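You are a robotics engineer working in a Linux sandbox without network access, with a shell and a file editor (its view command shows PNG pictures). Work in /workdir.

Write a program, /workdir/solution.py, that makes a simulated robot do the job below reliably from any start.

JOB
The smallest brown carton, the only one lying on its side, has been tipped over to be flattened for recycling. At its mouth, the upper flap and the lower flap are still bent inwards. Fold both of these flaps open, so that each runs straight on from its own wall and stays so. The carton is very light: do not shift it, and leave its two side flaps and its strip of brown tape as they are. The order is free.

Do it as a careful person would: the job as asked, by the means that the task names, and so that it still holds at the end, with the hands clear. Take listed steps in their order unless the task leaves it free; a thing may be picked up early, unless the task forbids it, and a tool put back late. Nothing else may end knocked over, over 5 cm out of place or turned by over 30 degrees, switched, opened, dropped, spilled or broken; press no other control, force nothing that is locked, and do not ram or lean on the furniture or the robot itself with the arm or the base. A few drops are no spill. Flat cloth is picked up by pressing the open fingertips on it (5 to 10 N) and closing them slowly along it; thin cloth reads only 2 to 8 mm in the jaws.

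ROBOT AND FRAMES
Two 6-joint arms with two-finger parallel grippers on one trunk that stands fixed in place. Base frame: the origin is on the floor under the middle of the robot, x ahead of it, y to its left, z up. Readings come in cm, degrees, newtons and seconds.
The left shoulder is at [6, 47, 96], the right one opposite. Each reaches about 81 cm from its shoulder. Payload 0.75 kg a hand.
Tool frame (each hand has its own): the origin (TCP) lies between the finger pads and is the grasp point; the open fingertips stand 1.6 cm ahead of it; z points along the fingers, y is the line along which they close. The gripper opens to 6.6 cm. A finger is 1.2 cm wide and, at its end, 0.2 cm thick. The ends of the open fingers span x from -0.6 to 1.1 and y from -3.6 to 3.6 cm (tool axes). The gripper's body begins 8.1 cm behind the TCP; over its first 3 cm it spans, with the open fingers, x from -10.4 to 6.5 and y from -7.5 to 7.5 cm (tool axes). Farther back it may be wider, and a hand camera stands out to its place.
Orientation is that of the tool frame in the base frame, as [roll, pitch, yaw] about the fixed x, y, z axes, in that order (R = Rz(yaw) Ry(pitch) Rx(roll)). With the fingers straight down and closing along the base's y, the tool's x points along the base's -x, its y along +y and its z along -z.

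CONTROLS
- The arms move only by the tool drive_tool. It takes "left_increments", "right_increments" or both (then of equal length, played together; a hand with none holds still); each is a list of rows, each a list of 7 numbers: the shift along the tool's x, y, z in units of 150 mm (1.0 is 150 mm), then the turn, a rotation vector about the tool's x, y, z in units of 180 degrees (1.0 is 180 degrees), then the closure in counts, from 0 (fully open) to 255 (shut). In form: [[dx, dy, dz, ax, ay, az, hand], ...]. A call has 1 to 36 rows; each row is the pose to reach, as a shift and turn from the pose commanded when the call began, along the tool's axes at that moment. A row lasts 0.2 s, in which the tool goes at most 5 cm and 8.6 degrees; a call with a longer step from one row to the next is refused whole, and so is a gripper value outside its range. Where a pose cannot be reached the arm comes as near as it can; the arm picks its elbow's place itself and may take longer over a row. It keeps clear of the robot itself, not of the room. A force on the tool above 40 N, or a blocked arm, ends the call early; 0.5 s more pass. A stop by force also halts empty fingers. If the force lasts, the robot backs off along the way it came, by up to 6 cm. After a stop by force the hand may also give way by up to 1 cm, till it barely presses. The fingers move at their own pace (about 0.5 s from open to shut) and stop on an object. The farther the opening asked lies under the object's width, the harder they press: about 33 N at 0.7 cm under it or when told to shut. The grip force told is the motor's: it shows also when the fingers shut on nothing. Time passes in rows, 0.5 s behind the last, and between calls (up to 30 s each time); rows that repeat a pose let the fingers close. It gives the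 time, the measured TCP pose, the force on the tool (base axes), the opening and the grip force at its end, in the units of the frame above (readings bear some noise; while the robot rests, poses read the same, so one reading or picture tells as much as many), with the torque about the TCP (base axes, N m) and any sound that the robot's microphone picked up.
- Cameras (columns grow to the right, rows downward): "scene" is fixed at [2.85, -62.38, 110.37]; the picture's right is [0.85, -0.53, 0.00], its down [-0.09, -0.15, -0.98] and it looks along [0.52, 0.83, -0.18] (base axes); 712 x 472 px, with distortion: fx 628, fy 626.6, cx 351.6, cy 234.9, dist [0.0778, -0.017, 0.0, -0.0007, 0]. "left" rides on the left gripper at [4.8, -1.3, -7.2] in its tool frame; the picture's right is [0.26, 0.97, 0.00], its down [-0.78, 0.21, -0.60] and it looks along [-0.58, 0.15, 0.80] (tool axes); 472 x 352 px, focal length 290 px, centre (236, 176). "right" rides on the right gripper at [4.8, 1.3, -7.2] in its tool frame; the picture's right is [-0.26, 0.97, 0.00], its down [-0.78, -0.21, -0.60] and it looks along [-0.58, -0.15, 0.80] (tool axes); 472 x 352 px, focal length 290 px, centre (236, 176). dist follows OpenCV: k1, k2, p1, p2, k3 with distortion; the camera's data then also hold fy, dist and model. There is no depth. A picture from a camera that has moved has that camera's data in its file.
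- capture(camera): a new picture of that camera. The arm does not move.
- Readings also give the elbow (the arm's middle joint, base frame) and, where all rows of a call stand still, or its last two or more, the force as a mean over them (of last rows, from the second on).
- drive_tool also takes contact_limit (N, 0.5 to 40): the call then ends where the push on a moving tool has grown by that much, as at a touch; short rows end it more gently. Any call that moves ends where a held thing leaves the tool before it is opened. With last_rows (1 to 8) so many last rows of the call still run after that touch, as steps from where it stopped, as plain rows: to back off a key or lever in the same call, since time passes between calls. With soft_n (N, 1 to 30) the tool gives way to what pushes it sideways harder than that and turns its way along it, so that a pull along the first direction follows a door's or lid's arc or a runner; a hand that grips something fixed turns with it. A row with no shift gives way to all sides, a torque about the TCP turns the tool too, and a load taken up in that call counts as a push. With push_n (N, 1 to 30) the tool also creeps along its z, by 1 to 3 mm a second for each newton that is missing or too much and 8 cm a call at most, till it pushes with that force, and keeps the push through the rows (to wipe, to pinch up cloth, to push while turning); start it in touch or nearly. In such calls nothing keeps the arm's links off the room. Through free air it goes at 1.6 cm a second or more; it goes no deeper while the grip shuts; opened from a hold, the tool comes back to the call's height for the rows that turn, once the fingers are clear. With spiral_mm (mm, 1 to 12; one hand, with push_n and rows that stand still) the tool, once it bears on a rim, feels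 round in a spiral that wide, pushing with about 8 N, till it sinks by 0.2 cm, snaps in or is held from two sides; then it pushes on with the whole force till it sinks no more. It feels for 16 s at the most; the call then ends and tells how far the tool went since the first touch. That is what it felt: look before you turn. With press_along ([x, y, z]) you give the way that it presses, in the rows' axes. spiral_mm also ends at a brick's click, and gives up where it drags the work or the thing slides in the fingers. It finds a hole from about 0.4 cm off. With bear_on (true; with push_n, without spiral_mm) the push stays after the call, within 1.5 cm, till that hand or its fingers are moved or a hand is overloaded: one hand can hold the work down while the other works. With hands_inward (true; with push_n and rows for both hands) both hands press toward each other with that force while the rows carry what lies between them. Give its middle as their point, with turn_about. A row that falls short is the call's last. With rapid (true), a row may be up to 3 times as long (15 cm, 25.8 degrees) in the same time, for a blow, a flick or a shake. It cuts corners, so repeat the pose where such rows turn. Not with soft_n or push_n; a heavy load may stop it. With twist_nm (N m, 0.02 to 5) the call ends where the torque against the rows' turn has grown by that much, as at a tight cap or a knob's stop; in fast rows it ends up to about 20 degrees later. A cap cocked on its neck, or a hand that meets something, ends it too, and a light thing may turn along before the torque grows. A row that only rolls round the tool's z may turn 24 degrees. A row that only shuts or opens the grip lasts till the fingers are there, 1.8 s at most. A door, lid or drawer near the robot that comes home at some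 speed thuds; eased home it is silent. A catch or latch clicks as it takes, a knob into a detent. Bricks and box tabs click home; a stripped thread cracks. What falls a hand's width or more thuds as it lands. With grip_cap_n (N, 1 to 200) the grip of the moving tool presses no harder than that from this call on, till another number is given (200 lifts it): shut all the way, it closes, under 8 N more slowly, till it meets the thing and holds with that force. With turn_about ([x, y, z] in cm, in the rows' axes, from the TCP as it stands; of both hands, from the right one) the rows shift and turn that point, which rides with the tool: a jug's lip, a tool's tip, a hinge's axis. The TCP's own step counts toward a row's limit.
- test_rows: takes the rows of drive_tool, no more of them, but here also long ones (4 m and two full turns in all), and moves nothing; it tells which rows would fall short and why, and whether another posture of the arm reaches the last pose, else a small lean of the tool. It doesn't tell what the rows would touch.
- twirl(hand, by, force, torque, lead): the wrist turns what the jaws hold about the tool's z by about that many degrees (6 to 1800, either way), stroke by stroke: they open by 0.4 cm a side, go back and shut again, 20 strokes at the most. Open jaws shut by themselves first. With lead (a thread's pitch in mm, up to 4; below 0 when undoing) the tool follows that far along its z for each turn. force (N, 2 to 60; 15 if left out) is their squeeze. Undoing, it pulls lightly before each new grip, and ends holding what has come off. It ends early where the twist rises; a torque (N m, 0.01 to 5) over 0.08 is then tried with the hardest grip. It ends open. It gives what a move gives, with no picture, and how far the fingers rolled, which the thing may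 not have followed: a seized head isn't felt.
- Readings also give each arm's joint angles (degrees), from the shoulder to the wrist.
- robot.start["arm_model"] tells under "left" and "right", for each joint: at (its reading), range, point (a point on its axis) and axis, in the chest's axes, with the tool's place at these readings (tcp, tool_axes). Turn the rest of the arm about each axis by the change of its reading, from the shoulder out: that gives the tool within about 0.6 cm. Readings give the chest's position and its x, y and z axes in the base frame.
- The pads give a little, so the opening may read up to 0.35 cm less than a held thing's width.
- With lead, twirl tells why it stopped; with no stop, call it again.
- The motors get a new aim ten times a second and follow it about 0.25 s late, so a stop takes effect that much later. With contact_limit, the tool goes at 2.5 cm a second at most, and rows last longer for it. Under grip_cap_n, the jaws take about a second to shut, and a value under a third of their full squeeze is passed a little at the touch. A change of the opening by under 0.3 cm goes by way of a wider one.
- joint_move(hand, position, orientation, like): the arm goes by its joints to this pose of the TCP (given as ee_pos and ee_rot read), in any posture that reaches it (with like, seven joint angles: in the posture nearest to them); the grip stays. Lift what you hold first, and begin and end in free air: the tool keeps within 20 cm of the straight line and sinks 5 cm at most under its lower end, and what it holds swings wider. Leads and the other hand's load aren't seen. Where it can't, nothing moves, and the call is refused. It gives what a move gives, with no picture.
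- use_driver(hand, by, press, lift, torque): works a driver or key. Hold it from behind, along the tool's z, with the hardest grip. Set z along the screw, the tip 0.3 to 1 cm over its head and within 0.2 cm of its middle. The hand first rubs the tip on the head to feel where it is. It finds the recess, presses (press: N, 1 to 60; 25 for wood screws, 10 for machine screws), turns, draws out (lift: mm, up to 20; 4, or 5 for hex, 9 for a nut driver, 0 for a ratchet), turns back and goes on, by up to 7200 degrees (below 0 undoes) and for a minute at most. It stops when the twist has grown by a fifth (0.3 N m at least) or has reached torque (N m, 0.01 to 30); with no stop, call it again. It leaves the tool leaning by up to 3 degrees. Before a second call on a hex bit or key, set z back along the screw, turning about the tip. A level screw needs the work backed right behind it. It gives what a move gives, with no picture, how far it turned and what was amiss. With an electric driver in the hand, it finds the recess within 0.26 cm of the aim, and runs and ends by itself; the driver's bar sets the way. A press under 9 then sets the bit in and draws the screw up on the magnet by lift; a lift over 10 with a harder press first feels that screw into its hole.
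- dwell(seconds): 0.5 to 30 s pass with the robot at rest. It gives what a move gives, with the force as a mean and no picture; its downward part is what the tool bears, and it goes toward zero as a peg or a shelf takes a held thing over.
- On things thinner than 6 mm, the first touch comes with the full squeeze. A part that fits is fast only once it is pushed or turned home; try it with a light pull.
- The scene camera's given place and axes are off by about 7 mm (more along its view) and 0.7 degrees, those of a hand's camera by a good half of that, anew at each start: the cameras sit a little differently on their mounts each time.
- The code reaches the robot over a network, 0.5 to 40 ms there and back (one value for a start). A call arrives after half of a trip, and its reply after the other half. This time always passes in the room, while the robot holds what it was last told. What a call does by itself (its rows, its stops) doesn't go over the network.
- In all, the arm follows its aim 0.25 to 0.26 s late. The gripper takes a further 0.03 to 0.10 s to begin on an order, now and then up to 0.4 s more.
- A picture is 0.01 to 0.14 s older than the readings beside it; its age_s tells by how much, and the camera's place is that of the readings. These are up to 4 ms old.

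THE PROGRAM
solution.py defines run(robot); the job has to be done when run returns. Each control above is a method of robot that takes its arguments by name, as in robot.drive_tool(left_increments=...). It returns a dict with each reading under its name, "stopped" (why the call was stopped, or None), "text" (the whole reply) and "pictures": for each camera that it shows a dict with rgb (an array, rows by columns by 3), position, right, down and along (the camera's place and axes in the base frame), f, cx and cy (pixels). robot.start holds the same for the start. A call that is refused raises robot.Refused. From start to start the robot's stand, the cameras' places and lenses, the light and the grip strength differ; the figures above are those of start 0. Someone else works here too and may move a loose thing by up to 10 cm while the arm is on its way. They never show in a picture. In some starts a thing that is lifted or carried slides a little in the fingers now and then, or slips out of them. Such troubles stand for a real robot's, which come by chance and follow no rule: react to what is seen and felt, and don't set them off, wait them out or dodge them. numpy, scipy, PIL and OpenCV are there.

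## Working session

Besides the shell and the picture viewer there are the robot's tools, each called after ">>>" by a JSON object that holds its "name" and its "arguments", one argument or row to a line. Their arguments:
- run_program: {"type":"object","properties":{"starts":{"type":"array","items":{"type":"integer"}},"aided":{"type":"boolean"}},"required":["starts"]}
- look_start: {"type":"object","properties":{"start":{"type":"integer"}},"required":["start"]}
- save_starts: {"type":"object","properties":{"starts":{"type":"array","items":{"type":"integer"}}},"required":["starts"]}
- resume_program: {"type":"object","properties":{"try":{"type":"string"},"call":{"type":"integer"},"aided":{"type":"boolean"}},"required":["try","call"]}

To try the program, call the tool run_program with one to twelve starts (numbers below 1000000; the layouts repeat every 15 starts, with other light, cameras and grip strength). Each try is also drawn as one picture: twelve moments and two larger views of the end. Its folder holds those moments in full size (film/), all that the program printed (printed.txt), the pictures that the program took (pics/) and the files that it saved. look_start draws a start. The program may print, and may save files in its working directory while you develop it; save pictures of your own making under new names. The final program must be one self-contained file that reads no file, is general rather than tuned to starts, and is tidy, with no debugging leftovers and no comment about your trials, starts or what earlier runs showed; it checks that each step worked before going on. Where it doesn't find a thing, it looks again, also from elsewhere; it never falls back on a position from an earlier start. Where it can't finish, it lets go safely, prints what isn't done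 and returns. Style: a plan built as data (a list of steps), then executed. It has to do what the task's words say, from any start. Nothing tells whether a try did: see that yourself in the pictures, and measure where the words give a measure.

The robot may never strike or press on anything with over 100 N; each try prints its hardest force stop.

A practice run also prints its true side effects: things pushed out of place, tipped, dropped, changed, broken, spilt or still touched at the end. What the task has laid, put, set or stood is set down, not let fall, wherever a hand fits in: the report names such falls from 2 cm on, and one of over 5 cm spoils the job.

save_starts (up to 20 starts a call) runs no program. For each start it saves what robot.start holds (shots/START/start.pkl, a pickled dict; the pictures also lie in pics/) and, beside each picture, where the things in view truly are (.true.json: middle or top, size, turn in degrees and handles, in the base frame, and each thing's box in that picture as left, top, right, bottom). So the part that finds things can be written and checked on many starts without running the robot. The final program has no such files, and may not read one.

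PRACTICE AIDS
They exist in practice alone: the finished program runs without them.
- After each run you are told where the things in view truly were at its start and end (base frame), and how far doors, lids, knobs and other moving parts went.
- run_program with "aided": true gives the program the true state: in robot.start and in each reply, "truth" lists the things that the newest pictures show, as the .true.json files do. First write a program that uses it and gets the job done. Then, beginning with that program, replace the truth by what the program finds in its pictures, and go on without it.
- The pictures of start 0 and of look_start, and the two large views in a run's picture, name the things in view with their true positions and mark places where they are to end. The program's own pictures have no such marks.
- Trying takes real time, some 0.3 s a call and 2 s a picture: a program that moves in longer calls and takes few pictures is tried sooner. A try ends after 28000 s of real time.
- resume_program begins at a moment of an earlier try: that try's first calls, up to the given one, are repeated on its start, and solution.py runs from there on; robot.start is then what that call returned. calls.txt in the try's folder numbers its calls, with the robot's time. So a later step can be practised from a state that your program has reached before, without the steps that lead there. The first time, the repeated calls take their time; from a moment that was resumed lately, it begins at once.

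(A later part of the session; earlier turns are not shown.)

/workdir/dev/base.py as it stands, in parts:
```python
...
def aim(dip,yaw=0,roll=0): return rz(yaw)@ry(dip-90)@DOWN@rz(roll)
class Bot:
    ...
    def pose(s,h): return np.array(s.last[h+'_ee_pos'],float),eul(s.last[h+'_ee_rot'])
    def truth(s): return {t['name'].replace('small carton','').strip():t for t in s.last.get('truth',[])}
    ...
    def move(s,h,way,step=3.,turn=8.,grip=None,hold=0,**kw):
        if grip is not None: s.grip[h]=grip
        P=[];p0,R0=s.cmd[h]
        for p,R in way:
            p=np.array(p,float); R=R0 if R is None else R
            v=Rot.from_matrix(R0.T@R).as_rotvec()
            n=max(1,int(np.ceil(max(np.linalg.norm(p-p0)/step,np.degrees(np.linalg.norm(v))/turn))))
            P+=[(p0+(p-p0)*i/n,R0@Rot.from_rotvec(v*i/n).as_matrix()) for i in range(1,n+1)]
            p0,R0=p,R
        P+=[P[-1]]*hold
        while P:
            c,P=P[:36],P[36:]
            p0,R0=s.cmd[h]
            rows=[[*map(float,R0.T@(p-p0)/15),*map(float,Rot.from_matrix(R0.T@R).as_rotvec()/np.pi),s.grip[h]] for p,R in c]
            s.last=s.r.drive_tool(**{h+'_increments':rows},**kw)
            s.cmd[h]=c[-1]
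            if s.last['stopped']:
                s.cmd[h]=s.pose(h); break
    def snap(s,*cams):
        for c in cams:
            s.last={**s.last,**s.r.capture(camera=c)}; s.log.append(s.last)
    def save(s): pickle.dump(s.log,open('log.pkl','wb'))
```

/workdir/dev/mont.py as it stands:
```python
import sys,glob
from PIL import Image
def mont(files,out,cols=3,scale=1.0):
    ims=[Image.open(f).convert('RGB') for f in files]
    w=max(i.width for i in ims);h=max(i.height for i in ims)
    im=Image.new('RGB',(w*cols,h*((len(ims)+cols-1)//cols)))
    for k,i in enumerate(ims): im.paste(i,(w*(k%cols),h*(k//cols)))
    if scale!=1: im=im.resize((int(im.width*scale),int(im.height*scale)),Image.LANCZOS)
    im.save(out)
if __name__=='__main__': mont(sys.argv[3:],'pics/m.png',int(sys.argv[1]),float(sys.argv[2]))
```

View /workdir/pics/m.png

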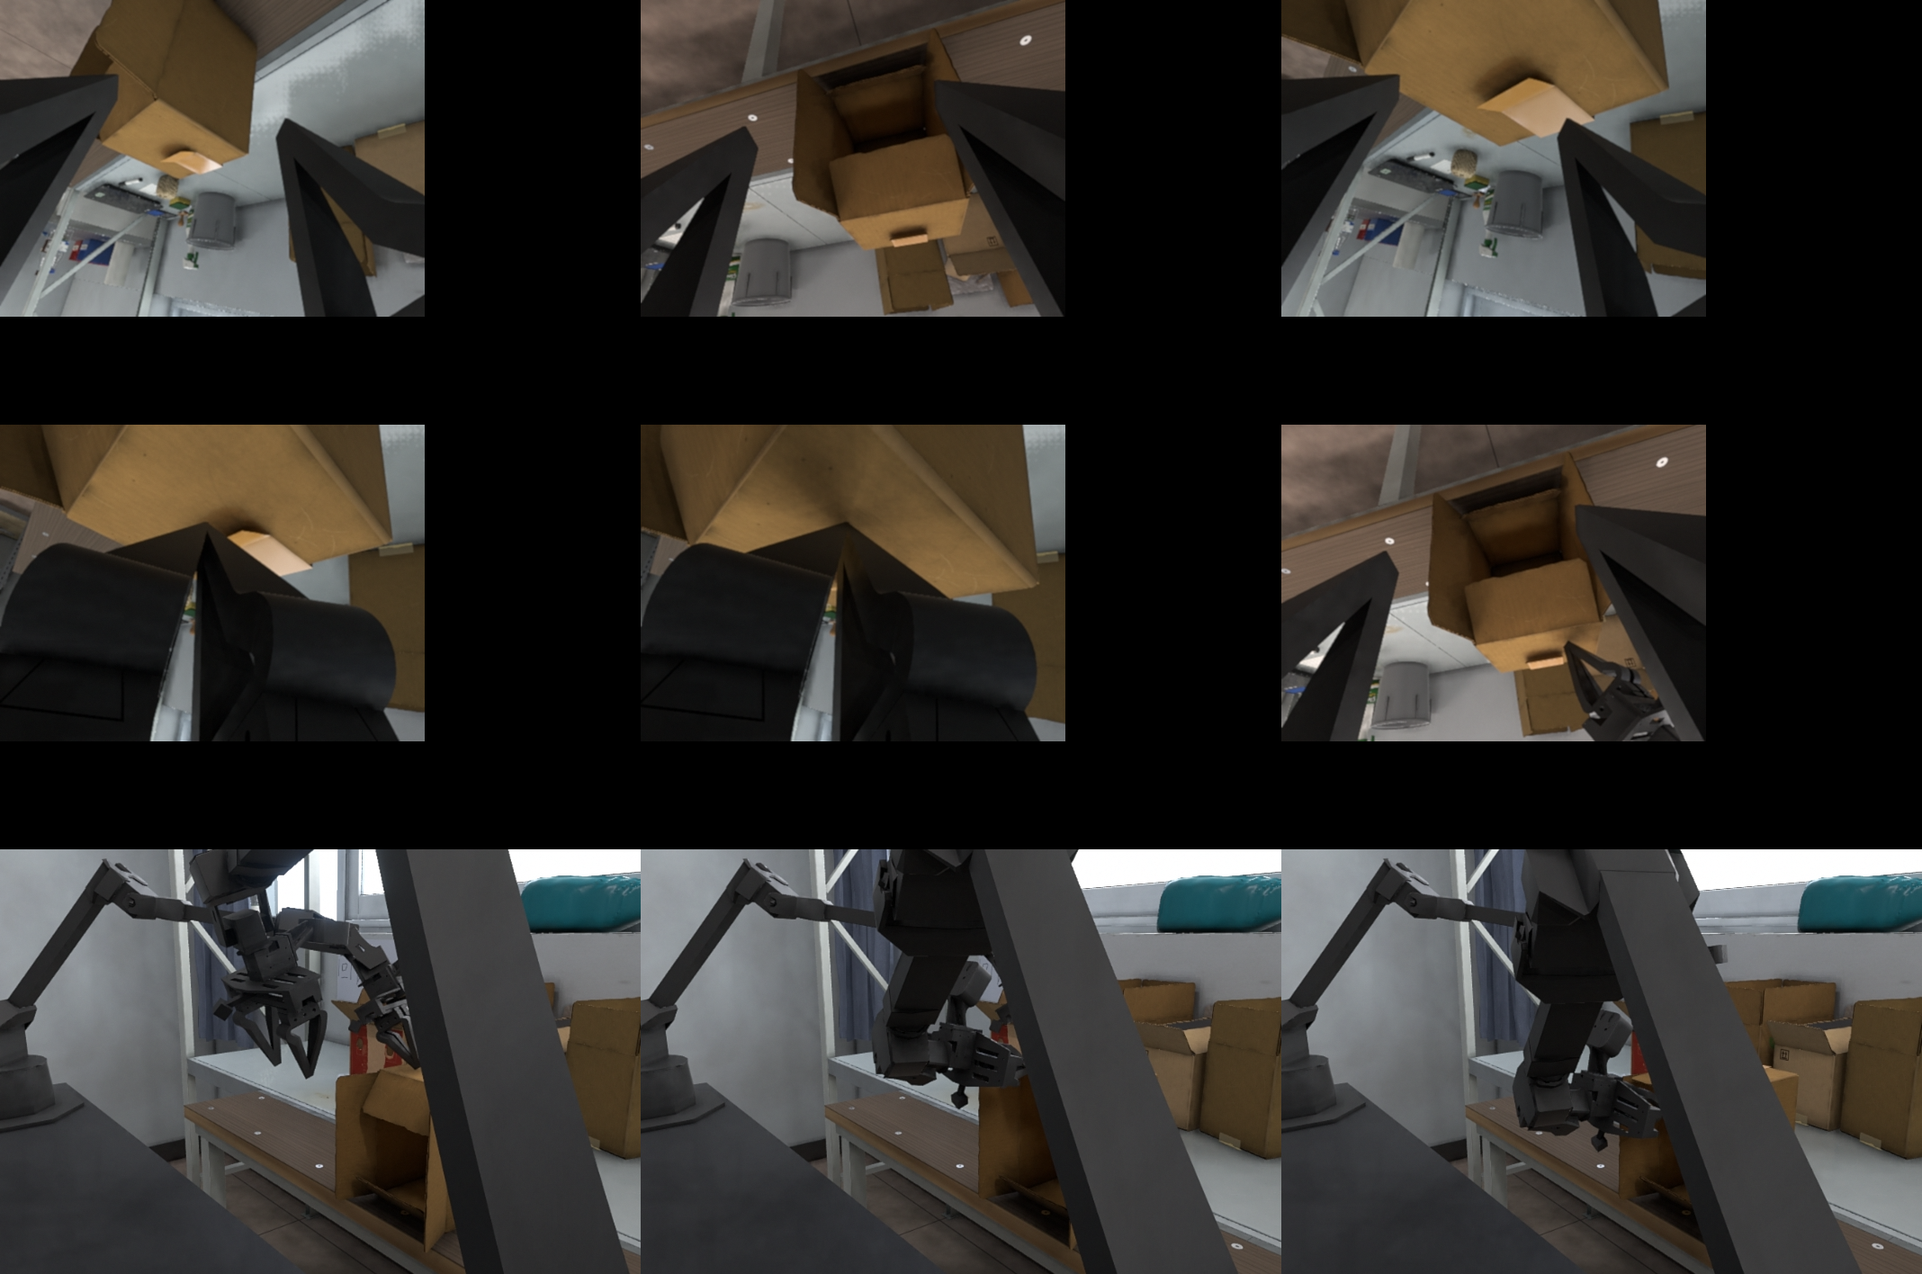

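```bash
cd /workdir; cat >> dev/base.py <<'E'
    def track(s,h,p,R,step=.5,**kw):
        pm,Rm=s.pose(h); pc,Rc=s.cmd[h]
        s.move(h,[(np.array(p)+pc-pm,Rc@Rm.T@R)],step=step,**kw)
    def brief(s,tag,h,U):
        T=s.truth(); g=lambda n,k:T.get(n,{}).get(k)
        p,R=s.pose(h)
        pv=g('top back flap','pivot')
        print(tag,s.last['time'],'p',p-U,'e',p-s.cmd[h][0],'| box',g('','centre'),g('','yaw'),g('','tilt'),'piv',None if pv is None else np.array(pv)-U,'lo',g('top front flap','now'),'up',g('top back flap','now'),'LR',g('top left flap','now'),g('top right flap','now'),(s.last['stopped'] or '')[:60])
E
cat > dev/e4.py <<'E'
def run(robot):
    b=Bot(robot); T=b.truth(); h='right'
    U=np.array(T['top back flap']['pivot']); L=np.array(T['top front flap']['pivot'])
    b.move('left',[((32,25,108),None)])
    R=aim(0)
    b.move(h,[((U[0]-20,U[1],98),aim(70)),((U[0]-14,U[1],84),R)],grip=255); b.brief('pre',h,U)
    def at(a,back=0): return U+[-6.8*np.cos(np.radians(a))-back,0,-6.8*np.sin(np.radians(a))-.7]
    b.track(h,at(56.5)-[0,0,2.5],R,step=1.5); b.brief('in',h,U)
    b.track(h,at(56.5)-[0,0,1.0],R); b.brief('in',h,U)
    b.track(h,at(56.5)-[0,0,0.5],R); b.brief('in',h,U)
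    for a in np.linspace(56.5,-32,14):
        b.track(h,at(a,(56.5-a)/150),R,step=.3); b.brief('a%d'%a,h,U)
    b.snap('scene')
    for a in np.linspace(-25,30,6):
        b.track(h,at(a,.6),R,step=.3); b.brief('a%d'%a,h,U)
    for i in range(3):
        b.last=robot.dwell(seconds=15); b.brief('dwell',h,U)
    b.snap('scene')
    R=aim(30)
    def lo(a,back=0): return L+[-6.8*np.cos(np.radians(a))-back+.5,0,6.8*np.sin(np.radians(a))+2]
    b.track(h,lo(43)+[-4,0,3],R,step=1.5); b.brief('in',h,U)
    b.track(h,lo(43)+[0,0,2],R,step=1); b.brief('in',h,U)
    for a in np.linspace(43,-3,10):
        b.track(h,lo(a,(43-a)/150),R,step=.3); b.brief('a%d'%a,h,U)
    b.snap('scene')
    b.track(h,lo(0)+[-.5,0,4],R,step=1); b.brief('out',h,U)
    b.last=robot.dwell(seconds=15); b.brief('dwell',h,U)
    b.save()
E
cat dev/base.py dev/e4.py > solution.py
```

```text
(no output)
```

>>> {"name": "run_program", "arguments": {
  "starts": [2],
  "aided": true
}}

```text
start 2: the program ran to its end; ended at 108 s after 58 calls; force stops 0; side effects: none; picture: runs/006_start2/film.png
truly, at the start (base frame, cm): small carton top front flap middle [45.8, 0.4, 74.5], turned to 43.2 degrees (shut 90.0, open 0.0); small carton top back flap middle [46.3, 0.3, 89.1], turned to 56.5 degrees (shut 90.0, open 0.0); small carton top left flap middle [44.7, 8.0, 82.0], turned to -12.7 degrees (shut 90.0, open 0.0); small carton end panel middle [54.5, 0.2, 92.0], turned to 0.0 degrees (shut 0.0, open 88.0); small carton tape middle [55.7, 0.2, 92.6], turned -91.0 degrees; small carton far side panel middle [54.7, 7.1, 82.1], turned to -0.0 degrees (shut 0.0, open 88.0); small carton top right flap middle [44.5, -7.7, 82.0], turned to -19.6 degrees (shut 90.0, open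 0.0); small carton tape length middle [59.1, 0.1, 92.2], turned to 23.3 degrees (shut 0.0, open 165.0); small carton side panel middle [54.4, -6.7, 82.1], turned to -0.0 degrees (shut 0.0, open 88.0); small carton middle [54.6, 0.2, 72.2], turned -91.0 degrees; small carton bottom front flap middle [60.9, 0.1, 75.6], turned to 90.2 degrees (shut 90.0, open 0.0)
truly, at the end (base frame, cm): small carton top front flap middle [45.8, 0.4, 74.5], turned to 43.2 degrees (shut 90.0, open 0.0); small carton top back flap middle [46.3, 0.3, 89.1], turned to 56.5 degrees (shut 90.0, open 0.0); small carton top left flap middle [44.7, 8.0, 82.0], turned to -12.7 degrees (shut 90.0, open 0.0); small carton top right flap middle [44.5, -7.7, 82.0], turned to -19.6 degrees (shut 90.0, open 0.0); small carton far side panel middle [54.7, 7.1, 82.1], turned to -0.0 degrees (shut 0.0, open 88.0); small carton side panel middle [54.4, -6.7, 82.1], turned to -0.0 degrees (shut 0.0, open 88.0); small carton end panel middle [54.5, 0.2, 92.0], turned to 0.0 degrees (shut 0.0, open 88.0); small carton middle [54.6, 0.2, 72.2], turned -91.0 degrees; small carton tape middle [55.7, 0.2, 92.6], turned -91.0 degrees; small carton tape length middle [59.1, 0.1, 92.2], turned to 23.3 degrees (shut 0.0, open 165.0); small carton bottom left flap middle [61.3, 3.6, 82.1], turned to 90.0 degrees (shut 90.0, open 0.0); small carton bottom right flap middle [61.2, -3.4, 82.1], turned to 90.0 degrees (shut 90.0, open 0.0); small carton bottom front flap middle [60.9, 0.1, 75.6], turned to 90.2 degrees (shut 90.0, open 0.0)
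truly, parts that move: small carton top front flap turns from 90 (shut) to 0 (open) degrees: 43.2 at the start, 43.2 to 43.2 on the way, 43.2 at the end; small carton top back flap turns from 90 (shut) to 0 (open) degrees: 56.5 at the start, 56.5 to 56.5 on the way, 56.5 at the end; small carton top left flap turns from 90 (shut) to 0 (open) degrees: -12.7 at the start, -12.7 to -12.7 on the way, -12.7 at the end; small carton end panel turns from 0 (shut) to 88 (open) degrees: 0 at the start, 0 to 0 on the way, 0 at the end; small carton far side panel turns from 0 (shut) to 88 (open) degrees: -0 at the start, -0 to -0 on the way, -0 at the end; small carton top right flap turns from 90 (shut) to 0 (open) degrees: -19.6 at the start, -19.6 to -19.6 on the way, -19.6 at the end; small carton tape length turns from 0 (shut) to 165 (open) degrees: 23.3 at the start, 23.3 to 23.3 on the way, 23.3 at the end; small carton side panel turns from 0 (shut) to 88 (open) degrees: -0 at the start, -0 to -0 on the way, -0 at the end
 | box [54.6, 0.2, 72.2] -91.0 90 piv [0. 0. 0.] lo 43.2 up 56.5 LR -12.7 -19.6 
dwell 41.4 p [-13.37   0.18  -6.39] e [-169.57    3.33  -88.68] | box [54.6, 0.2, 72.2] -91.0 90 piv [0. 0. 0.] lo 43.2 up 56.5 LR -12.7 -19.6 
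dwell 56.9 p [-13.36   0.19  -6.39] e [-169.56    3.34  -88.68] | box [54.6, 0.2, 72.2] -91.0 90 piv [0. 0. 0.] lo 43.2 up 56.5 LR -12.7 -19.6 
dwell 72.5 p [-13.36   0.19  -6.38] e [-169.56    3.34  -88.67] | box [54.6, 0.2, 72.2] -91.0 90 piv [0. 0. 0.] lo 43.2 up 56.5 LR -12.7 -19.6 
in 74.0 p [-19.26   0.29  -9.62] e [-180.44    3.63  -88.13] | box [54.6, 0.2, 72.2] -91.0 90 piv [0. 0. 0.] lo 43.2 up 56.5 LR -12.7 -19.6 
in 74.9 p [-19.85   0.51  -9.68] e [-195.92    4.14  -86.65] | box [54.6, 0.2, 72.2] -91.0 90 piv [0. 0. 0.] lo 43.2 up 56.5 LR -12.7 -19.6 
a43 76.8 p [-19.86   0.54  -9.63] e [-211.41    4.68  -83.12] | box [54.6, 0.2, 72.2] -91.0 90 piv [0. 0. 0.] lo 43.2 up 56.5 LR -12.7 -19.6 
a37 78.4 p [-19.92   0.56  -9.58] e [-226.53    5.24  -79.07] | box [54.6, 0.2, 72.2] -91.0 90 piv [0. 0. 0.] lo 43.2 up 56.5 LR -12.7 -19.6 
a32 79.8 p [-19.9    0.55  -9.57] e [-241.24    5.79  -74.52] | box [54.6, 0.2, 72.2] -91.0 90 piv [0. 0. 0.] lo 43.2 up 56.5 LR -12.7 -19.6 
a27 81.5 p [-19.91   0.57  -9.54] e [-255.63    6.36  -69.42] | box [54.6, 0.2, 72.2] -91.0 90 piv [0. 0. 0.] lo 43.2 up 56.5 LR -12.7 -19.6 
a22 83.1 p [-19.91   0.6   -9.5 ] e [-269.72    6.96  -63.73] | box [54.6, 0.2, 72.2] -91.0 90 piv [0. 0. 0.] lo 43.2 up 56.5 LR -12.7 -19.6 
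a17 84.9 p [-19.92   0.62  -9.47] e [-283.58    7.58  -57.44] | box [54.6, 0.2, 72.2] -91.0 90 piv [0. 0. 0.] lo 43.2 up 56.5 LR -12.7 -19.6 
a12 86.4 p [-19.92   0.63  -9.45] e [-297.25    8.21  -50.54] | box [54.6, 0.2, 72.2] -91.0 90 piv [0. 0. 0.] lo 43.2 up 56.5 LR -12.7 -19.6 
a7 87.8 p [-19.95   0.65  -9.44] e [-310.82    8.86  -43.03] | box [54.6, 0.2, 72.2] -91.0 90 piv [0. 0. 0.] lo 43.2 up 56.5 LR -12.7 -19.6 
a2 89.6 p [-19.96   0.66  -9.42] e [-324.31    9.52  -34.91] | box [54.6, 0.2, 72.2] -91.0 90 piv [0. 0. 0.] lo 43.2 up 56.5 LR -12.7 -19.6 
a-3 91.5 p [-19.96   0.64  -9.36] e [-337.77   10.16  -26.11] | box [54.6, 0.2, 72.2] -91.0 90 piv [0. 0. 0.] lo 43.2 up 56.5 LR -12.7 -19.6 
out 92.2 p [-19.96   0.65  -9.35] e [-351.03   10.81  -21.66] | box [54.6, 0.2, 72.2] -91.0 90 piv [0. 0. 0.] lo 43.2 up 56.5 LR -12.7 -19.6 
dwell 107.7 p [-19.99   0.72  -9.2 ] e [-351.06   10.88  -21.51] | box [54.6, 0.2, 72.2] -91.0 90 piv [0. 0. 0.] lo 43.2 up 56.5 LR -12.7 -19.6
```

```bash
cd /workdir; d=$(ls -d runs/* | tail -1); head -28 $d/printed.txt; python3 dev/mont.py 3 0.9 $(ls $d/pics/*.png | grep -v 000_ | sed -n '1,7p;13p;14p')
```

```text
pre 5.3 p [-14.53   0.06  -6.32] e [-0.53  0.06  1.58] | box [54.6, 0.2, 72.2] -91.0 90 piv [0. 0. 0.] lo 43.2 up 56.5 LR -12.7 -19.6 
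in 6.0 p [-13.7    0.17  -6.33] e [-10.48   0.23   4.12] | box [54.6, 0.2, 72.2] -91.0 90 piv [0. 0. 0.] lo 43.2 up 56.5 LR -12.7 -19.6 
in 6.9 p [-13.55   0.13  -6.35] e [-20.27   0.36   5.14] | box [54.6, 0.2, 72.2] -91.0 90 piv [0. 0. 0.] lo 43.2 up 56.5 LR -12.7 -19.6 
in 7.6 p [-13.53   0.13  -6.35] e [-30.05   0.49   5.66] | box [54.6, 0.2, 72.2] -91.0 90 piv [0. 0. 0.] lo 43.2 up 56.5 LR -12.7 -19.6 
a56 8.5 p [-13.51   0.13  -6.36] e [-39.81   0.62   5.67] | box [54.6, 0.2, 72.2] -91.0 90 piv [0. 0. 0.] lo 43.2 up 56.5 LR -12.7 -19.6 
a49 9.2 p [-13.5    0.13  -6.36] e [-48.86   0.75   5.2 ] | box [54.6, 0.2, 72.2] -91.0 90 piv [0. 0. 0.] lo 43.2 up 56.5 LR -12.7 -19.6 
a42 10.0 p [-13.47   0.11  -6.4 ] e [-57.26   0.86   4.12] | box [54.6, 0.2, 72.2] -91.0 90 piv [0. 0. 0.] lo 43.2 up 56.5 LR -12.7 -19.6 
a36 10.7 p [-13.47   0.12  -6.4 ] e [-65.1    0.98   2.43] | box [54.6, 0.2, 72.2] -91.0 90 piv [0. 0. 0.] lo 43.2 up 56.5 LR -12.7 -19.6 
a29 11.6 p [-13.46   0.12  -6.41] e [-72.44   1.1    0.04] | box [54.6, 0.2, 72.2] -91.0 90 piv [0. 0. 0.] lo 43.2 up 56.5 LR -12.7 -19.6 
a22 12.5 p [-13.45   0.12  -6.41] e [-79.38   1.22  -3.07] | box [54.6, 0.2, 72.2] -91.0 90 piv [0. 0. 0.] lo 43.2 up 56.5 LR -12.7 -19.6 
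a15 13.4 p [-13.44   0.13  -6.41] e [-86.     1.35  -6.94] | box [54.6, 0.2, 72.2] -91.0 90 piv [0. 0. 0.] lo 43.2 up 56.5 LR -12.7 -19.6 
a8 14.3 p [-13.44   0.13  -6.41] e [-92.41   1.48 -11.61] | box [54.6, 0.2, 72.2] -91.0 90 piv [0. 0. 0.] lo 43.2 up 56.5 LR -12.7 -19.6 
a2 15.3 p [-13.43   0.13  -6.41] e [-98.68   1.61 -17.08] | box [54.6, 0.2, 72.2] -91.0 90 piv [0. 0. 0.] lo 43.2 up 56.5 LR -12.7 -19.6 
a-4 16.2 p [-13.42   0.14  -6.41] e [-104.91    1.75  -23.35] | box [54.6, 0.2, 72.2] -91.0 90 piv [0. 0. 0.] lo 43.2 up 56.5 LR -12.7 -19.6 
a-11 16.9 p [-13.42   0.14  -6.41] e [-111.22    1.89  -30.43] | box [54.6, 0.2, 72.2] -91.0 90 piv [0. 0. 0.] lo 43.2 up 56.5 LR -12.7 -19.6 
a-18 17.8 p [-13.42   0.14  -6.41] e [-117.68    2.03  -38.28] | box [54.6, 0.2, 72.2] -91.0 90 piv [0. 0. 0.] lo 43.2 up 56.5 LR -12.7 -19.6 
a-25 19.2 p [-13.41   0.15  -6.4 ] e [-124.4     2.18  -46.87] | box [54.6, 0.2, 72.2] -91.0 90 piv [0. 0. 0.] lo 43.2 up 56.5 LR -12.7 -19.6 
a-32 20.7 p [-13.4    0.16  -6.4 ] e [-131.44    2.34  -56.18] | box [54.6, 0.2, 72.2] -91.0 90 piv [0. 0. 0.] lo 43.2 up 56.5 LR -12.7 -19.6 
a-25 22.1 p [-13.4    0.16  -6.4 ] e [-138.08    2.5   -64.75] | box [54.6, 0.2, 72.2] -91.0 90 piv [0. 0. 0.] lo 43.2 up 56.5 LR -12.7 -19.6 
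a-14 22.9 p [-13.39   0.16  -6.4 ] e [-144.27    2.66  -72.1 ] | box [54.6, 0.2, 72.2] -91.0 90 piv [0. 0. 0.] lo 43.2 up 56.5 LR -12.7 -19.6 
a-3 23.6 p [-13.39   0.16  -6.4 ] e [-150.27    2.82  -78.15] | box [54.6, 0.2, 72.2] -91.0 90 piv [0. 0. 0.] lo 43.2 up 56.5 LR -12.7 -19.6 
a8 24.3 p [-13.39   0.16  -6.4 ] e [-156.32    2.98  -82.91] | box [54.6, 0.2, 72.2] -91.0 90 piv [0. 0. 0.] lo 43.2 up 56.5 LR -12.7 -19.6 
a19 25.2 p [-13.39   0.17  -6.4 ] e [-162.69    3.15  -86.39] | box [54.6, 0.2, 72.2] -91.0 90 piv [0. 0. 0.] lo 43.2 up 56.5 LR -12.7 -19.6 
a30 25.9 p [-13.39   0.17  -6.4 ] e [-169.59    3.32  -88.69] | box [54.6, 0.2, 72.2] -91.0 90 piv [0. 0. 0.] lo 43.2 up 56.5 LR -12.7 -19.6 
dwell 41.4 p [-13.37   0.18  -6.39] e [-169.57    3.33  -88.68] | box [54.6, 0.2, 72.2] -91.0 90 piv [0. 0. 0.] lo 43.2 up 56.5 LR -12.7 -19.6 
dwell 56.9 p [-13.36   0.19  -6.39] e [-169.56    3.34  -88.68] | box [54.6, 0.2, 72.2] -91.0 90 piv [0. 0. 0.] lo 43.2 up 56.5 LR -12.7 -19.6 
dwell 72.5 p [-13.36   0.19  -6.38] e [-169.56    3.34  -88.67] | box [54.6, 0.2, 72.2] -91.0 90 piv [0. 0. 0.] lo 43.2 up 56.5 LR -12.7 -19.6 
in 74.0 p [-19.26   0.29  -9.62] e [-180.44    3.63  -88.13] | box [54.6, 0.2, 72.2] -91.0 90 piv [0. 0. 0.] lo 43.2 up 56.5 LR -12.7 -19.6 
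```

View /workdir/pics/m.png

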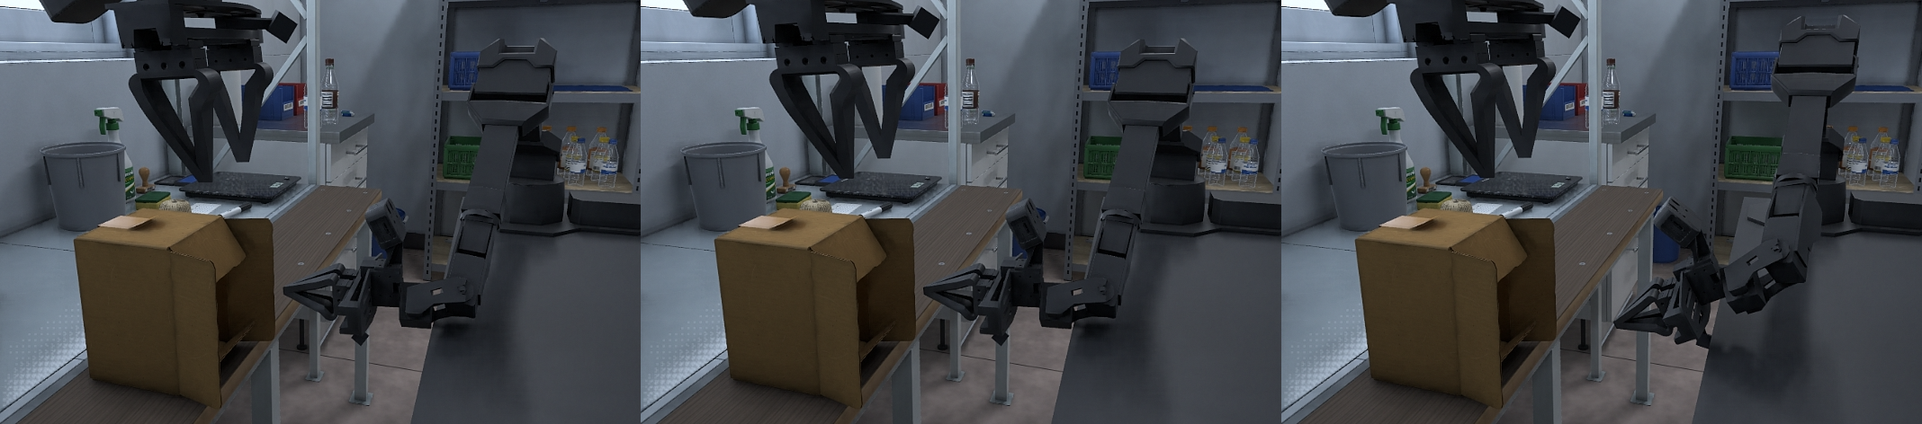

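```bash
cd /workdir; d=$(ls -d runs/* | tail -1); head -6 $d/calls.txt | cut -c1-400; cat > dev/e5.py <<'E'
def tail(t): return t.split('chest axes')[1].split('\n',1)[1:] if 'chest axes' in t else t
def run(robot):
    b=Bot(robot); T=b.truth(); h='right'
    U=np.array(T['top back flap']['pivot']); L=np.array(T['top front flap']['pivot'])
    b.move('left',[((32,25,108),None)])
    R=aim(0)
    b.move(h,[((U[0]-20,U[1],98),aim(70))],grip=255)
    def test(p,R):
        p0,R0=b.cmd[h]
        row=[*map(float,R0.T@(np.array(p)-p0)/15),*map(float,Rot.from_matrix(R0.T@R).as_rotvec()/np.pi),255]
        r=robot.test_rows(right_increments=[row]); return {k:v for k,v in r.items() if k!='truth'}
    for p,d in [((34,0,84),0),((38,0,84),0),((41,0,84),0),((44,0,84),0),((34,0,84),10),((34,0,80),10),((30,0,80),20),((30,0,74),30),((30,0,74),45)]:
        print(p,d,test(p,aim(d)))
    b.move(h,[((U[0]-14,U[1],84),R)]); b.brief('pre',h,U); print(tail(b.last['text']),list(b.last))
    b.move(h,[((U[0]-8,U[1],84),R)]); b.brief('pre',h,U); print(tail(b.last['text']))
    b.move(h,[((U[0]-14,U[1],94),R)]); b.brief('pre',h,U); print(tail(b.last['text']))
E
cat dev/base.py dev/e5.py > solution.py
```

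```text
1 1.5 s drive_tool
2 5.3 s drive_tool
3 6.0 s drive_tool
4 6.9 s drive_tool
5 7.6 s drive_tool
6 8.5 s drive_tool
```

>>> {"name": "run_program", "arguments": {
  "starts": [2],
  "aided": true
}}

```text
start 2: the program ran to its end; ended at 8 s after 14 calls; force stops 0; side effects: none; picture: runs/007_start2/film.png
truly, at the start (base frame, cm): small carton top front flap middle [45.8, 0.4, 74.5], turned to 43.2 degrees (shut 90.0, open 0.0); small carton top back flap middle [46.3, 0.3, 89.1], turned to 56.5 degrees (shut 90.0, open 0.0); small carton top left flap middle [44.7, 8.0, 82.0], turned to -12.7 degrees (shut 90.0, open 0.0); small carton end panel middle [54.5, 0.2, 92.0], turned to 0.0 degrees (shut 0.0, open 88.0); small carton tape middle [55.7, 0.2, 92.6], turned -91.0 degrees; small carton far side panel middle [54.7, 7.1, 82.1], turned to -0.0 degrees (shut 0.0, open 88.0); small carton top right flap middle [44.5, -7.7, 82.0], turned to -19.6 degrees (shut 90.0, open 0.0); small carton tape length middle [59.1, 0.1, 92.2], turned to 23.3 degrees (shut 0.0, open 165.0); small carton side panel middle [54.4, -6.7, 82.1], turned to -0.0 degrees (shut 0.0, open 88.0); small carton middle [54.6, 0.2, 72.2], turned -91.0 degrees; small carton bottom front flap middle [60.9, 0.1, 75.6], turned to 90.2 degrees (shut 90.0, open 0.0)
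truly, at the end (base frame, cm): small carton top front flap middle [45.8, 0.4, 74.5], turned to 43.2 degrees (shut 90.0, open 0.0); small carton top back flap middle [46.3, 0.3, 89.1], turned to 56.5 degrees (shut 90.0, open 0.0); small carton top left flap middle [44.7, 8.0, 82.0], turned to -12.7 degrees (shut 90.0, open 0.0); small carton top right flap middle [44.5, -7.7, 82.0], turned to -19.6 degrees (shut 90.0, open 0.0); small carton end panel middle [54.5, 0.2, 92.0], turned to 0.0 degrees (shut 0.0, open 88.0); small carton tape middle [55.7, 0.2, 92.6], turned -91.0 degrees; small carton far side panel middle [54.7, 7.1, 82.1], turned to -0.0 degrees (shut 0.0, open 88.0); small carton side panel middle [54.4, -6.7, 82.1], turned to -0.0 degrees (shut 0.0, open 88.0); small carton tape length middle [59.1, 0.1, 92.2], turned to 23.3 degrees (shut 0.0, open 165.0); small carton middle [54.6, 0.2, 72.2], turned -91.0 degrees; small carton bottom front flap middle [60.9, 0.1, 75.6], turned to 90.2 degrees (shut 90.0, open 0.0)
truly, parts that move: small carton top front flap turns from 90 (shut) to 0 (open) degrees: 43.2 at the start, 43.2 to 43.2 on the way, 43.2 at the end; small carton top back flap turns from 90 (shut) to 0 (open) degrees: 56.5 at the start, 56.5 to 56.5 on the way, 56.5 at the end; small carton top left flap turns from 90 (shut) to 0 (open) degrees: -12.7 at the start, -12.7 to -12.7 on the way, -12.7 at the end; small carton end panel turns from 0 (shut) to 88 (open) degrees: 0 at the start, 0 to 0 on the way, 0 at the end; small carton far side panel turns from 0 (shut) to 88 (open) degrees: -0 at the start, -0 to -0 on the way, -0 at the end; small carton top right flap turns from 90 (shut) to 0 (open) degrees: -19.6 at the start,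 -19.6 to -19.6 on the way, -19.6 at the end; small carton tape length turns from 0 (shut) to 165 (open) degrees: 23.3 at the start, 23.3 to 23.3 on the way, 23.3 at the end; small carton side panel turns from 0 (shut) to 88 (open) degrees: -0 at the start, -0 to -0 on the way, -0 at the end
t pose from here; it does with the tool turned by [-2.0, 11.0, -10.0] degrees about the base axes)", 'pictures': {}}
(30, 0, 80) 20 {'stopped': None, 'text': "right hand would fall short: row 1 (row 1: the arm would meet the robot's body; short by 1.3 cm and 3.0 degrees; no clear posture reaches the last pose from here; it does with the tool turned by [-3.0, 11.0, -10.0] degrees about the base axes)", 'right hand would fall short': "row 1 (row 1: the arm would meet the robot's body; short by 1.3 cm and 3.0 degrees; no clear posture reaches the last pose from here; it does with the tool turned by [-3.0, 11.0, -10.0] degrees about the base axes)", 'pictures': {}}
(30, 0, 74) 30 {'stopped': None, 'text': "right hand would fall short: row 1 (row 1: the arm would meet the robot's body; short by 4.0 cm and 7.0 degrees; no clear posture reaches the last pose from here; it does with the tool turned by [0.0, 15.0, 0.0] degrees about the base axes)", 'right hand would fall short': "row 1 (row 1: the arm would meet the robot's body; short by 4.0 cm and 7.0 degrees; no clear posture reaches the last pose from here; it does with the tool turned by [0.0, 15.0, 0.0] degrees about the base axes)", 'pictures': {}}
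(30, 0, 74) 45 {'stopped': None, 'text': "right hand would fall short: row 1 (row 1: the arm would meet the robot's body; short by 1.4 cm and 1.0 degrees; another posture of the arm reaches the last pose)", 'right hand would fall short': "row 1 (row 1: the arm would meet the robot's body; short by 1.4 cm and 1.0 degrees; another posture of the arm reaches the last pose)", 'pictures': {}}
pre 5.9 p [-14.36   0.03  -6.35] e [-0.36  0.03  1.55] | box [54.6, 0.2, 72.2] -91.0 90 piv [0. 0. 0.] lo 43.2 up 56.5 LR -12.7 -19.6 
[] ['stopped', 'text', 'time', 'left_ee_pos', 'left_ee_rot', 'left_contact_force', 'left_ft_torque', 'left_width', 'left_finger_force', 'left_joint angles', 'left_elbow', 'right_ee_pos', 'right_ee_rot', 'right_contact_force', 'right_ft_torque', 'right_width', 'right_finger_force', 'right_joint angles', 'right_elbow', 'right hand out of reach, approached as far as the arm can', "right joints allow a turn about the tool's z of", 'chest position', 'chest axes', 'truth', 'pictures']
pre 6.8 p [-8.53 -0.05 -6.88] e [-0.53 -0.05  1.02] | box [54.6, 0.2, 72.2] -91.0 90 piv [0. 0. 0.] lo 43.2 up 56.5 LR -12.7 -19.6 
[]
pre 8.1 p [-13.21   0.14   1.56] e [ 0.79  0.14 -0.54] | box [54.6, 0.2, 72.2] -91.0 90 piv [0. 0. 0.] lo 43.2 up 56.5 LR -12.7 -19.6 
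[]
```

```bash
cd /workdir; d=$(ls -d runs/* | tail -1); head -5 $d/printed.txt
```

```text
(34, 0, 84) 0 {'stopped': None, 'text': "right hand would fall short: row 1 (row 1: the arm would meet the robot's body; short by 1.4 cm and 6.0 degrees; no clear posture reaches the last pose from here; it does with the tool turned by [0.0, 11.0, -10.0] degrees about the base axes)", 'right hand would fall short': "row 1 (row 1: the arm would meet the robot's body; short by 1.4 cm and 6.0 degrees; no clear posture reaches the last pose from here; it does with the tool turned by [0.0, 11.0, -10.0] degrees about the base axes)", 'pictures': {}}
(38, 0, 84) 0 {'stopped': None, 'text': "right hand would fall short: row 1 (row 1: the arm would meet the robot's body; short by 0.8 cm and 3.0 degrees; no clear posture reaches the last pose from here; it does with the tool turned by [0.0, 11.0, -10.0] degrees about the base axes)", 'right hand would fall short': "row 1 (row 1: the arm would meet the robot's body; short by 0.8 cm and 3.0 degrees; no clear posture reaches the last pose from here; it does with the tool turned by [0.0, 11.0, -10.0] degrees about the base axes)", 'pictures': {}}
(41, 0, 84) 0 {'stopped': None, 'text': 'every row is in reach', 'every row is in reach': '', 'pictures': {}}
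(44, 0, 84) 0 {'stopped': None, 'text': 'every row is in reach', 'every row is in reach': '', 'pictures': {}}
(34, 0, 84) 10 {'stopped': None, 'text': 'every row is in reach', 'every row is in reach': '', 'pictures': {}}
```

```bash
cd /workdir; python3 - <<'E'
s=open('dev/base.py').read()
s=s.replace("if s.last['stopped']:\n","short=[k for k in s.last if 'out of reach' in k]\n            if short: print('SHORT',s.last[short[0]])\n            if s.last['stopped'] or short:\n")
open('dev/base.py','w').write(s)
s=open('dev/e4.py').read()
s=s.replace("R=aim(0)","R=aim(10)").replace("((U[0]-14,U[1],84),R)","((U[0]-10,U[1],84),R)")
open('dev/e4.py','w').write(s)
E
cat dev/base.py dev/e4.py > solution.py
```

```text
(no output)
```

>>> {"name": "run_program", "arguments": {
  "starts": [2],
  "aided": true
}}

```text
start 2: the program ran to its end; ended at 116 s after 45 calls; force stops 0; side effects: none; picture: runs/008_start2/film.png
truly, at the start (base frame, cm): small carton top front flap middle [45.8, 0.4, 74.5], turned to 43.2 degrees (shut 90.0, open 0.0); small carton top back flap middle [46.3, 0.3, 89.1], turned to 56.5 degrees (shut 90.0, open 0.0); small carton top left flap middle [44.7, 8.0, 82.0], turned to -12.7 degrees (shut 90.0, open 0.0); small carton end panel middle [54.5, 0.2, 92.0], turned to 0.0 degrees (shut 0.0, open 88.0); small carton tape middle [55.7, 0.2, 92.6], turned -91.0 degrees; small carton far side panel middle [54.7, 7.1, 82.1], turned to -0.0 degrees (shut 0.0, open 88.0); small carton top right flap middle [44.5, -7.7, 82.0], turned to -19.6 degrees (shut 90.0, open 0.0); small carton tape length middle [59.1, 0.1, 92.2], turned to 23.3 degrees (shut 0.0, open 165.0); small carton side panel middle [54.4, -6.7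, 82.1], turned to -0.0 degrees (shut 0.0, open 88.0); small carton middle [54.6, 0.2, 72.2], turned -91.0 degrees; small carton bottom front flap middle [60.9, 0.1, 75.6], turned to 90.2 degrees (shut 90.0, open 0.0)
truly, at the end (base frame, cm): small carton top front flap middle [45.4, 0.5, 72.2], turned to 0.9 degrees (shut 90.0, open 0.0); small carton top back flap middle [45.3, 0.5, 92.0], turned to -1.8 degrees (shut 90.0, open 0.0); small carton top right flap middle [45.0, -7.6, 82.0], turned to -19.7 degrees (shut 90.0, open 0.0); small carton top left flap middle [45.2, 8.1, 82.0], turned to -12.4 degrees (shut 90.0, open 0.0); small carton middle [55.1, 0.3, 72.2], turned -91.0 degrees; small carton side panel middle [54.9, -6.6, 82.1], turned to 0.0 degrees (shut 0.0, open 88.0); small carton far side panel middle [55.2, 7.2, 82.1], turned to -0.0 degrees (shut 0.0, open 88.0); small carton bottom front flap middle [61.4, 0.1, 75.6], turned to 90.2 degrees (shut 90.0, open 0.0); small carton end panel middle [55.0, 0.3, 92.0], turned to 0.0 degrees (shut 0.0, open 88.0); small carton bottom right flap middle [61.6, -3.4, 82.1], turned to 90.0 degrees (shut 90.0, open 0.0); small carton bottom left flap middle [61.8, 3.6, 82.1], turned to 90.0 degrees (shut 90.0, open 0.0); small carton tape middle [56.2, 0.2, 92.6], turned -91.0 degrees; small carton tape length middle [61.9, 0.1, 85.0], turned to -0.0 degrees (shut 0.0, open 165.0); small carton bottom back flap middle [61.4, 0.1, 88.6], turned to 89.8 degrees (shut 90.0, open 0.0); small carton tape length middle [59.6, 0.2, 92.2], turned to 23.1 degrees (shut 0.0, open 165.0)
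truly, parts that move: small carton top front flap turns from 90 (shut) to 0 (open) degrees: 43.2 at the start, 0.5 to 43.2 on the way, 0.9 at the end; small carton top back flap turns from 90 (shut) to 0 (open) degrees: 56.5 at the start, -37.3 to 56.5 on the way, -1.8 at the end; small carton top left flap turns from 90 (shut) to 0 (open) degrees: -12.7 at the start, -12.7 to -12.4 on the way, -12.4 at the end; small carton end panel turns from 0 (shut) to 88 (open) degrees: 0 at the start, 0 to 0 on the way, 0 at the end; small carton far side panel turns from 0 (shut) to 88 (open) degrees: -0 at the start, -0 to -0 on the way, -0 at the end; small carton top right flap turns from 90 (shut) to 0 (open) degrees: -19.6 at the start, -19.7 to -19.6 on the way, -19.7 at the end; small carton tape length turns from 0 (shut) to 165 (open) degrees: 23.3 at the start, 23.1 to 23.3 on the way, 23.1 at the end; small carton side panel turns from 0 (shut) to 88 (open) degrees: -0 at the start, -0 to -0 on the way, 0 at the end
 box [54.6, 0.2, 72.2] -91.0 90 piv [0. 0. 0.] lo 43.1 up -6.0 LR -12.7 -19.6 
a30 36.4 p [-6.37  0.03 -4.12] e [ 0.   -0.02  0.41] | box [54.6, 0.2, 72.2] -91.0 90 piv [0. 0. 0.] lo 43.1 up -6.0 LR -12.7 -19.6 
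dwell 51.9 p [-6.23  0.1  -4.21] e [0.14 0.05 0.32] | box [54.6, 0.2, 72.2] -91.0 90 piv [0. 0. 0.] lo 43.1 up -6.0 LR -12.7 -19.6 
dwell 67.4 p [-6.19  0.1  -4.39] e [0.18 0.05 0.14] | box [54.6, 0.2, 72.2] -91.0 90 piv [0. 0. 0.] lo 43.1 up -6.0 LR -12.7 -19.6 
dwell 82.9 p [-6.21  0.1  -4.5 ] e [0.16 0.05 0.03] | box [54.6, 0.2, 72.2] -91.0 90 piv [0. 0. 0.] lo 43.1 up -6.0 LR -12.7 -19.6 
in 84.5 p [ -8.5   -0.31 -11.23] e [ 0.04 -0.26 -1.04] | box [54.6, 0.2, 72.2] -91.0 90 piv [0. 0. 0.] lo 43.1 up -6.0 LR -12.7 -19.6 
in 86.0 p [-4.45  0.2  -9.64] e [-0.04 -0.06  0.48] | box [54.6, 0.2, 72.2] -91.0 90 piv [0. 0. 0.] lo 43.1 up -6.0 LR -12.7 -19.6 
a43 89.0 p [ -4.28   0.04 -13.25] e [ 0.05 -0.02  0.39] | box [54.6, 0.2, 72.2] -91.0 90 piv [0. 0. 0.] lo 43.1 up -6.0 LR -12.7 -19.6 
a37 90.1 p [ -4.49   0.11 -13.47] e [0.36 0.09 0.55] | box [54.6, 0.2, 72.2] -91.0 90 piv [0. 0. 0.] lo 43.1 up -6.0 LR -12.7 -19.6 
a32 91.4 p [ -5.12   0.18 -14.03] e [0.43 0.27 0.64] | box [54.6, 0.2, 72.2] -91.0 90 piv [0. 0. 0.] lo 43.1 up -6.0 LR -12.7 -19.6 
a27 92.5 p [ -5.58  -0.03 -14.6 ] e [0.37 0.24 0.68] | box [54.6, 0.2, 72.2] -91.0 90 piv [0. 0. 0.] lo 37.1 up -5.8 LR -12.7 -19.6 
a22 93.7 p [ -5.83  -0.14 -15.19] e [0.36 0.1  0.68] | box [54.6, 0.2, 72.2] -91.0 90 piv [0. 0. 0.] lo 31.5 up -5.7 LR -12.7 -19.6 
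a17 94.8 p [ -6.26  -0.15 -16.13] e [ 0.16 -0.05  0.31] | box [54.6, 0.2, 72.2] -91.0 90 piv [0. 0. 0.] lo 22.8 up -5.5 LR -12.7 -19.6 
a12 95.5 p [ -6.2    0.1  -16.19] e [0.21 0.05 0.47] | box [54.6, 0.2, 72.2] -91.0 90 piv [0.1 0.1 0. ] lo 22.0 up -5.2 LR -12.7 -19.6 
a7 96.6 p [ -6.23   0.03 -16.77] e [0.36 0.08 0.65] | box [54.8, 0.2, 72.2] -92.0 90 piv [0.2 0.1 0. ] lo 16.4 up -4.7 LR -12.7 -19.6 
a2 97.7 p [ -6.41   0.02 -17.39] e [0.42 0.1  0.8 ] | box [54.8, 0.2, 72.2] -92.0 90 piv [0.2 0.1 0. ] lo 10.1 up -4.5 LR -12.7 -19.6 
a-3 98.8 p [ -6.56  -0.08 -18.34] e [0.36 0.02 0.62] | box [54.8, 0.2, 72.2] -92.0 90 piv [0.2 0.1 0. ] lo 0.5 up -4.4 LR -12.7 -19.6 
out 100.4 p [ -6.94  -0.55 -16.36] e [ 0.12 -0.53 -1.94] | box [55.1, 0.3, 72.2] -91.0 90 piv [0.5 0.1 0. ] lo 0.9 up -1.8 LR -12.4 -19.7 
dwell 115.9 p [ -7.    -0.58 -15.98] e [ 0.06 -0.56 -1.56] | box [55.1, 0.3, 72.2] -91.0 90 piv [0.5 0.1 0. ] lo 0.9 up -1.8 LR -12.4 -19.7
```

```bash
cd /workdir; d=$(ls -d runs/* | tail -1); head -28 $d/printed.txt; python3 dev/mont.py 3 0.9 $(ls $d/pics/*.png | grep -v 000_ | sed -n '1,7p;13p;14p')
```

```text
pre 5.1 p [-10.05   0.03  -7.63] e [-0.05  0.03  0.27] | box [54.6, 0.2, 72.2] -91.0 90 piv [0. 0. 0.] lo 43.2 up 56.5 LR -12.7 -19.6 
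in 6.6 p [-3.65 -0.11 -8.83] e [ 0.05 -0.08  0.31] | box [54.6, 0.2, 72.2] -91.0 90 piv [0. 0. 0.] lo 43.2 up 56.5 LR -12.7 -19.6 
in 7.7 p [-3.67 -0.24 -9.06] e [ 0.14 -0.32 -1.38] | box [54.6, 0.2, 72.2] -91.0 90 piv [0. 0. 0.] lo 43.2 up 56.5 LR -12.7 -19.6 
in 9.2 p [-3.74 -0.05 -7.44] e [ 0.15 -0.37 -1.95] | box [54.6, 0.2, 72.2] -91.0 90 piv [0. 0. 0.] lo 43.2 up 56.5 LR -12.7 -19.6 
a56 10.5 p [-3.81  0.07 -6.59] e [ 0.09 -0.3  -2.17] | box [54.6, 0.2, 72.2] -91.0 90 piv [0.2 0.1 0.1] lo 43.2 up 55.1 LR -12.7 -19.6 
a49 11.8 p [-4.35  0.06 -5.78] e [ 0.19 -0.24 -2.06] | box [54.6, 0.2, 72.3] -91.0 89 piv [0.4 0.  0.3] lo 43.2 up 46.8 LR -12.7 -19.6 
a42 13.0 p [-5.11  0.09 -5.36] e [ 0.15 -0.15 -2.1 ] | box [54.6, 0.2, 72.2] -91.0 90 piv [0.2 0.  0.2] lo 43.2 up 39.7 LR -12.7 -19.6 
a36 14.1 p [-5.62  0.04 -4.61] e [ 0.16 -0.11 -2.  ] | box [54.6, 0.2, 72.2] -91.0 90 piv [0.2 0.  0.2] lo 43.2 up 32.1 LR -12.7 -19.6 
a29 15.2 p [-6.09 -0.17 -3.91] e [ 0.19 -0.28 -1.89] | box [54.6, 0.1, 72.2] -90.0 90 piv [ 0.2 -0.2  0.1] lo 43.2 up 24.5 LR -12.7 -19.6 
a22 16.3 p [-6.5   0.06 -3.34] e [ 0.2  -0.22 -1.93] | box [54.6, 0.2, 72.2] -91.0 90 piv [0.1 0.  0.1] lo 43.2 up 18.4 LR -12.7 -19.6 
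a15 17.4 p [-6.85  0.03 -2.71] e [ 0.17 -0.19 -2.1 ] | box [54.6, 0.2, 72.2] -91.0 90 piv [0.  0.  0.1] lo 43.2 up 13.2 LR -12.7 -19.6 
a8 18.8 p [-7.06  0.03 -1.49] e [ 0.14 -0.16 -1.85] | box [54.6, 0.2, 72.2] -91.0 90 piv [0.  0.  0.1] lo 43.2 up 2.9 LR -12.7 -19.6 
a2 19.7 p [-7.18 -0.06 -1.08] e [ 0.12 -0.22 -1.99] | box [54.6, 0.2, 72.2] -91.0 90 piv [0. 0. 0.] lo 43.2 up -0.4 LR -12.7 -19.6 
a-4 21.0 p [-7.19  0.02  0.01] e [ 0.12 -0.2  -1.84] | box [54.6, 0.2, 72.2] -91.0 90 piv [0. 0. 0.] lo 43.2 up -9.6 LR -12.7 -19.6 
a-11 22.1 p [-7.22  0.1   0.45] e [ 0.01 -0.1  -2.06] | box [54.6, 0.2, 72.2] -91.0 90 piv [0.  0.  0.1] lo 43.2 up -12.4 LR -12.7 -19.6 
a-18 23.4 p [-7.08  0.08  1.17] e [-0.11 -0.02 -2.33] | box [54.6, 0.2, 72.2] -91.0 90 piv [0.1 0.  0.1] lo 43.2 up -17.8 LR -12.7 -19.6 
a-25 24.8 p [-6.68  0.03  2.2 ] e [-0.1   0.01 -2.32] | box [54.6, 0.2, 72.2] -91.0 90 piv [0.1 0.  0.1] lo 43.1 up -28.2 LR -12.7 -19.6 
a-32 25.9 p [-6.38 -0.02  3.1 ] e [-0.12 -0.01 -2.13] | box [54.6, 0.2, 72.2] -91.0 90 piv [0.1 0.  0.1] lo 43.1 up -36.6 LR -12.7 -19.6 
a-25 27.2 p [-6.48  0.01  3.18] e [ 0.16  0.   -1.12] | box [54.6, 0.2, 72.2] -91.0 90 piv [0. 0. 0.] lo 43.1 up -37.3 LR -12.7 -19.6 
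a-14 29.3 p [-7.17  0.06  2.74] e [0.19 0.06 0.67] | box [54.6, 0.2, 72.2] -91.0 90 piv [0. 0. 0.] lo 43.1 up -30.9 LR -12.7 -19.6 
a-3 32.0 p [-7.36 -0.15 -0.53] e [ 0.22 -0.09  0.49] | box [54.6, 0.2, 72.2] -91.0 90 piv [0. 0. 0.] lo 43.1 up -6.0 LR -12.7 -19.6 
a8 33.4 p [-7.41 -0.09 -1.84] e [ 0.15 -0.18  0.29] | box [54.6, 0.2, 72.2] -91.0 90 piv [0. 0. 0.] lo 43.1 up -6.0 LR -12.7 -19.6 
a19 34.7 p [-7.29  0.13 -2.78] e [-0.12 -0.05  0.43] | box [54.6, 0.2, 72.2] -91.0 90 piv [0. 0. 0.] lo 43.1 up -6.0 LR -12.7 -19.6 
a30 36.4 p [-6.37  0.03 -4.12] e [ 0.   -0.02  0.41] | box [54.6, 0.2, 72.2] -91.0 90 piv [0. 0. 0.] lo 43.1 up -6.0 LR -12.7 -19.6 
dwell 51.9 p [-6.23  0.1  -4.21] e [0.14 0.05 0.32] | box [54.6, 0.2, 72.2] -91.0 90 piv [0. 0. 0.] lo 43.1 up -6.0 LR -12.7 -19.6 
dwell 67.4 p [-6.19  0.1  -4.39] e [0.18 0.05 0.14] | box [54.6, 0.2, 72.2] -91.0 90 piv [0. 0. 0.] lo 43.1 up -6.0 LR -12.7 -19.6 
dwell 82.9 p [-6.21  0.1  -4.5 ] e [0.16 0.05 0.03] | box [54.6, 0.2, 72.2] -91.0 90 piv [0. 0. 0.] lo 43.1 up -6.0 LR -12.7 -19.6 
in 84.5 p [ -8.5   -0.31 -11.23] e [ 0.04 -0.26 -1.04] | box [54.6, 0.2, 72.2] -91.0 90 piv [0. 0. 0.] lo 43.1 up -6.0 LR -12.7 -19.6 
```

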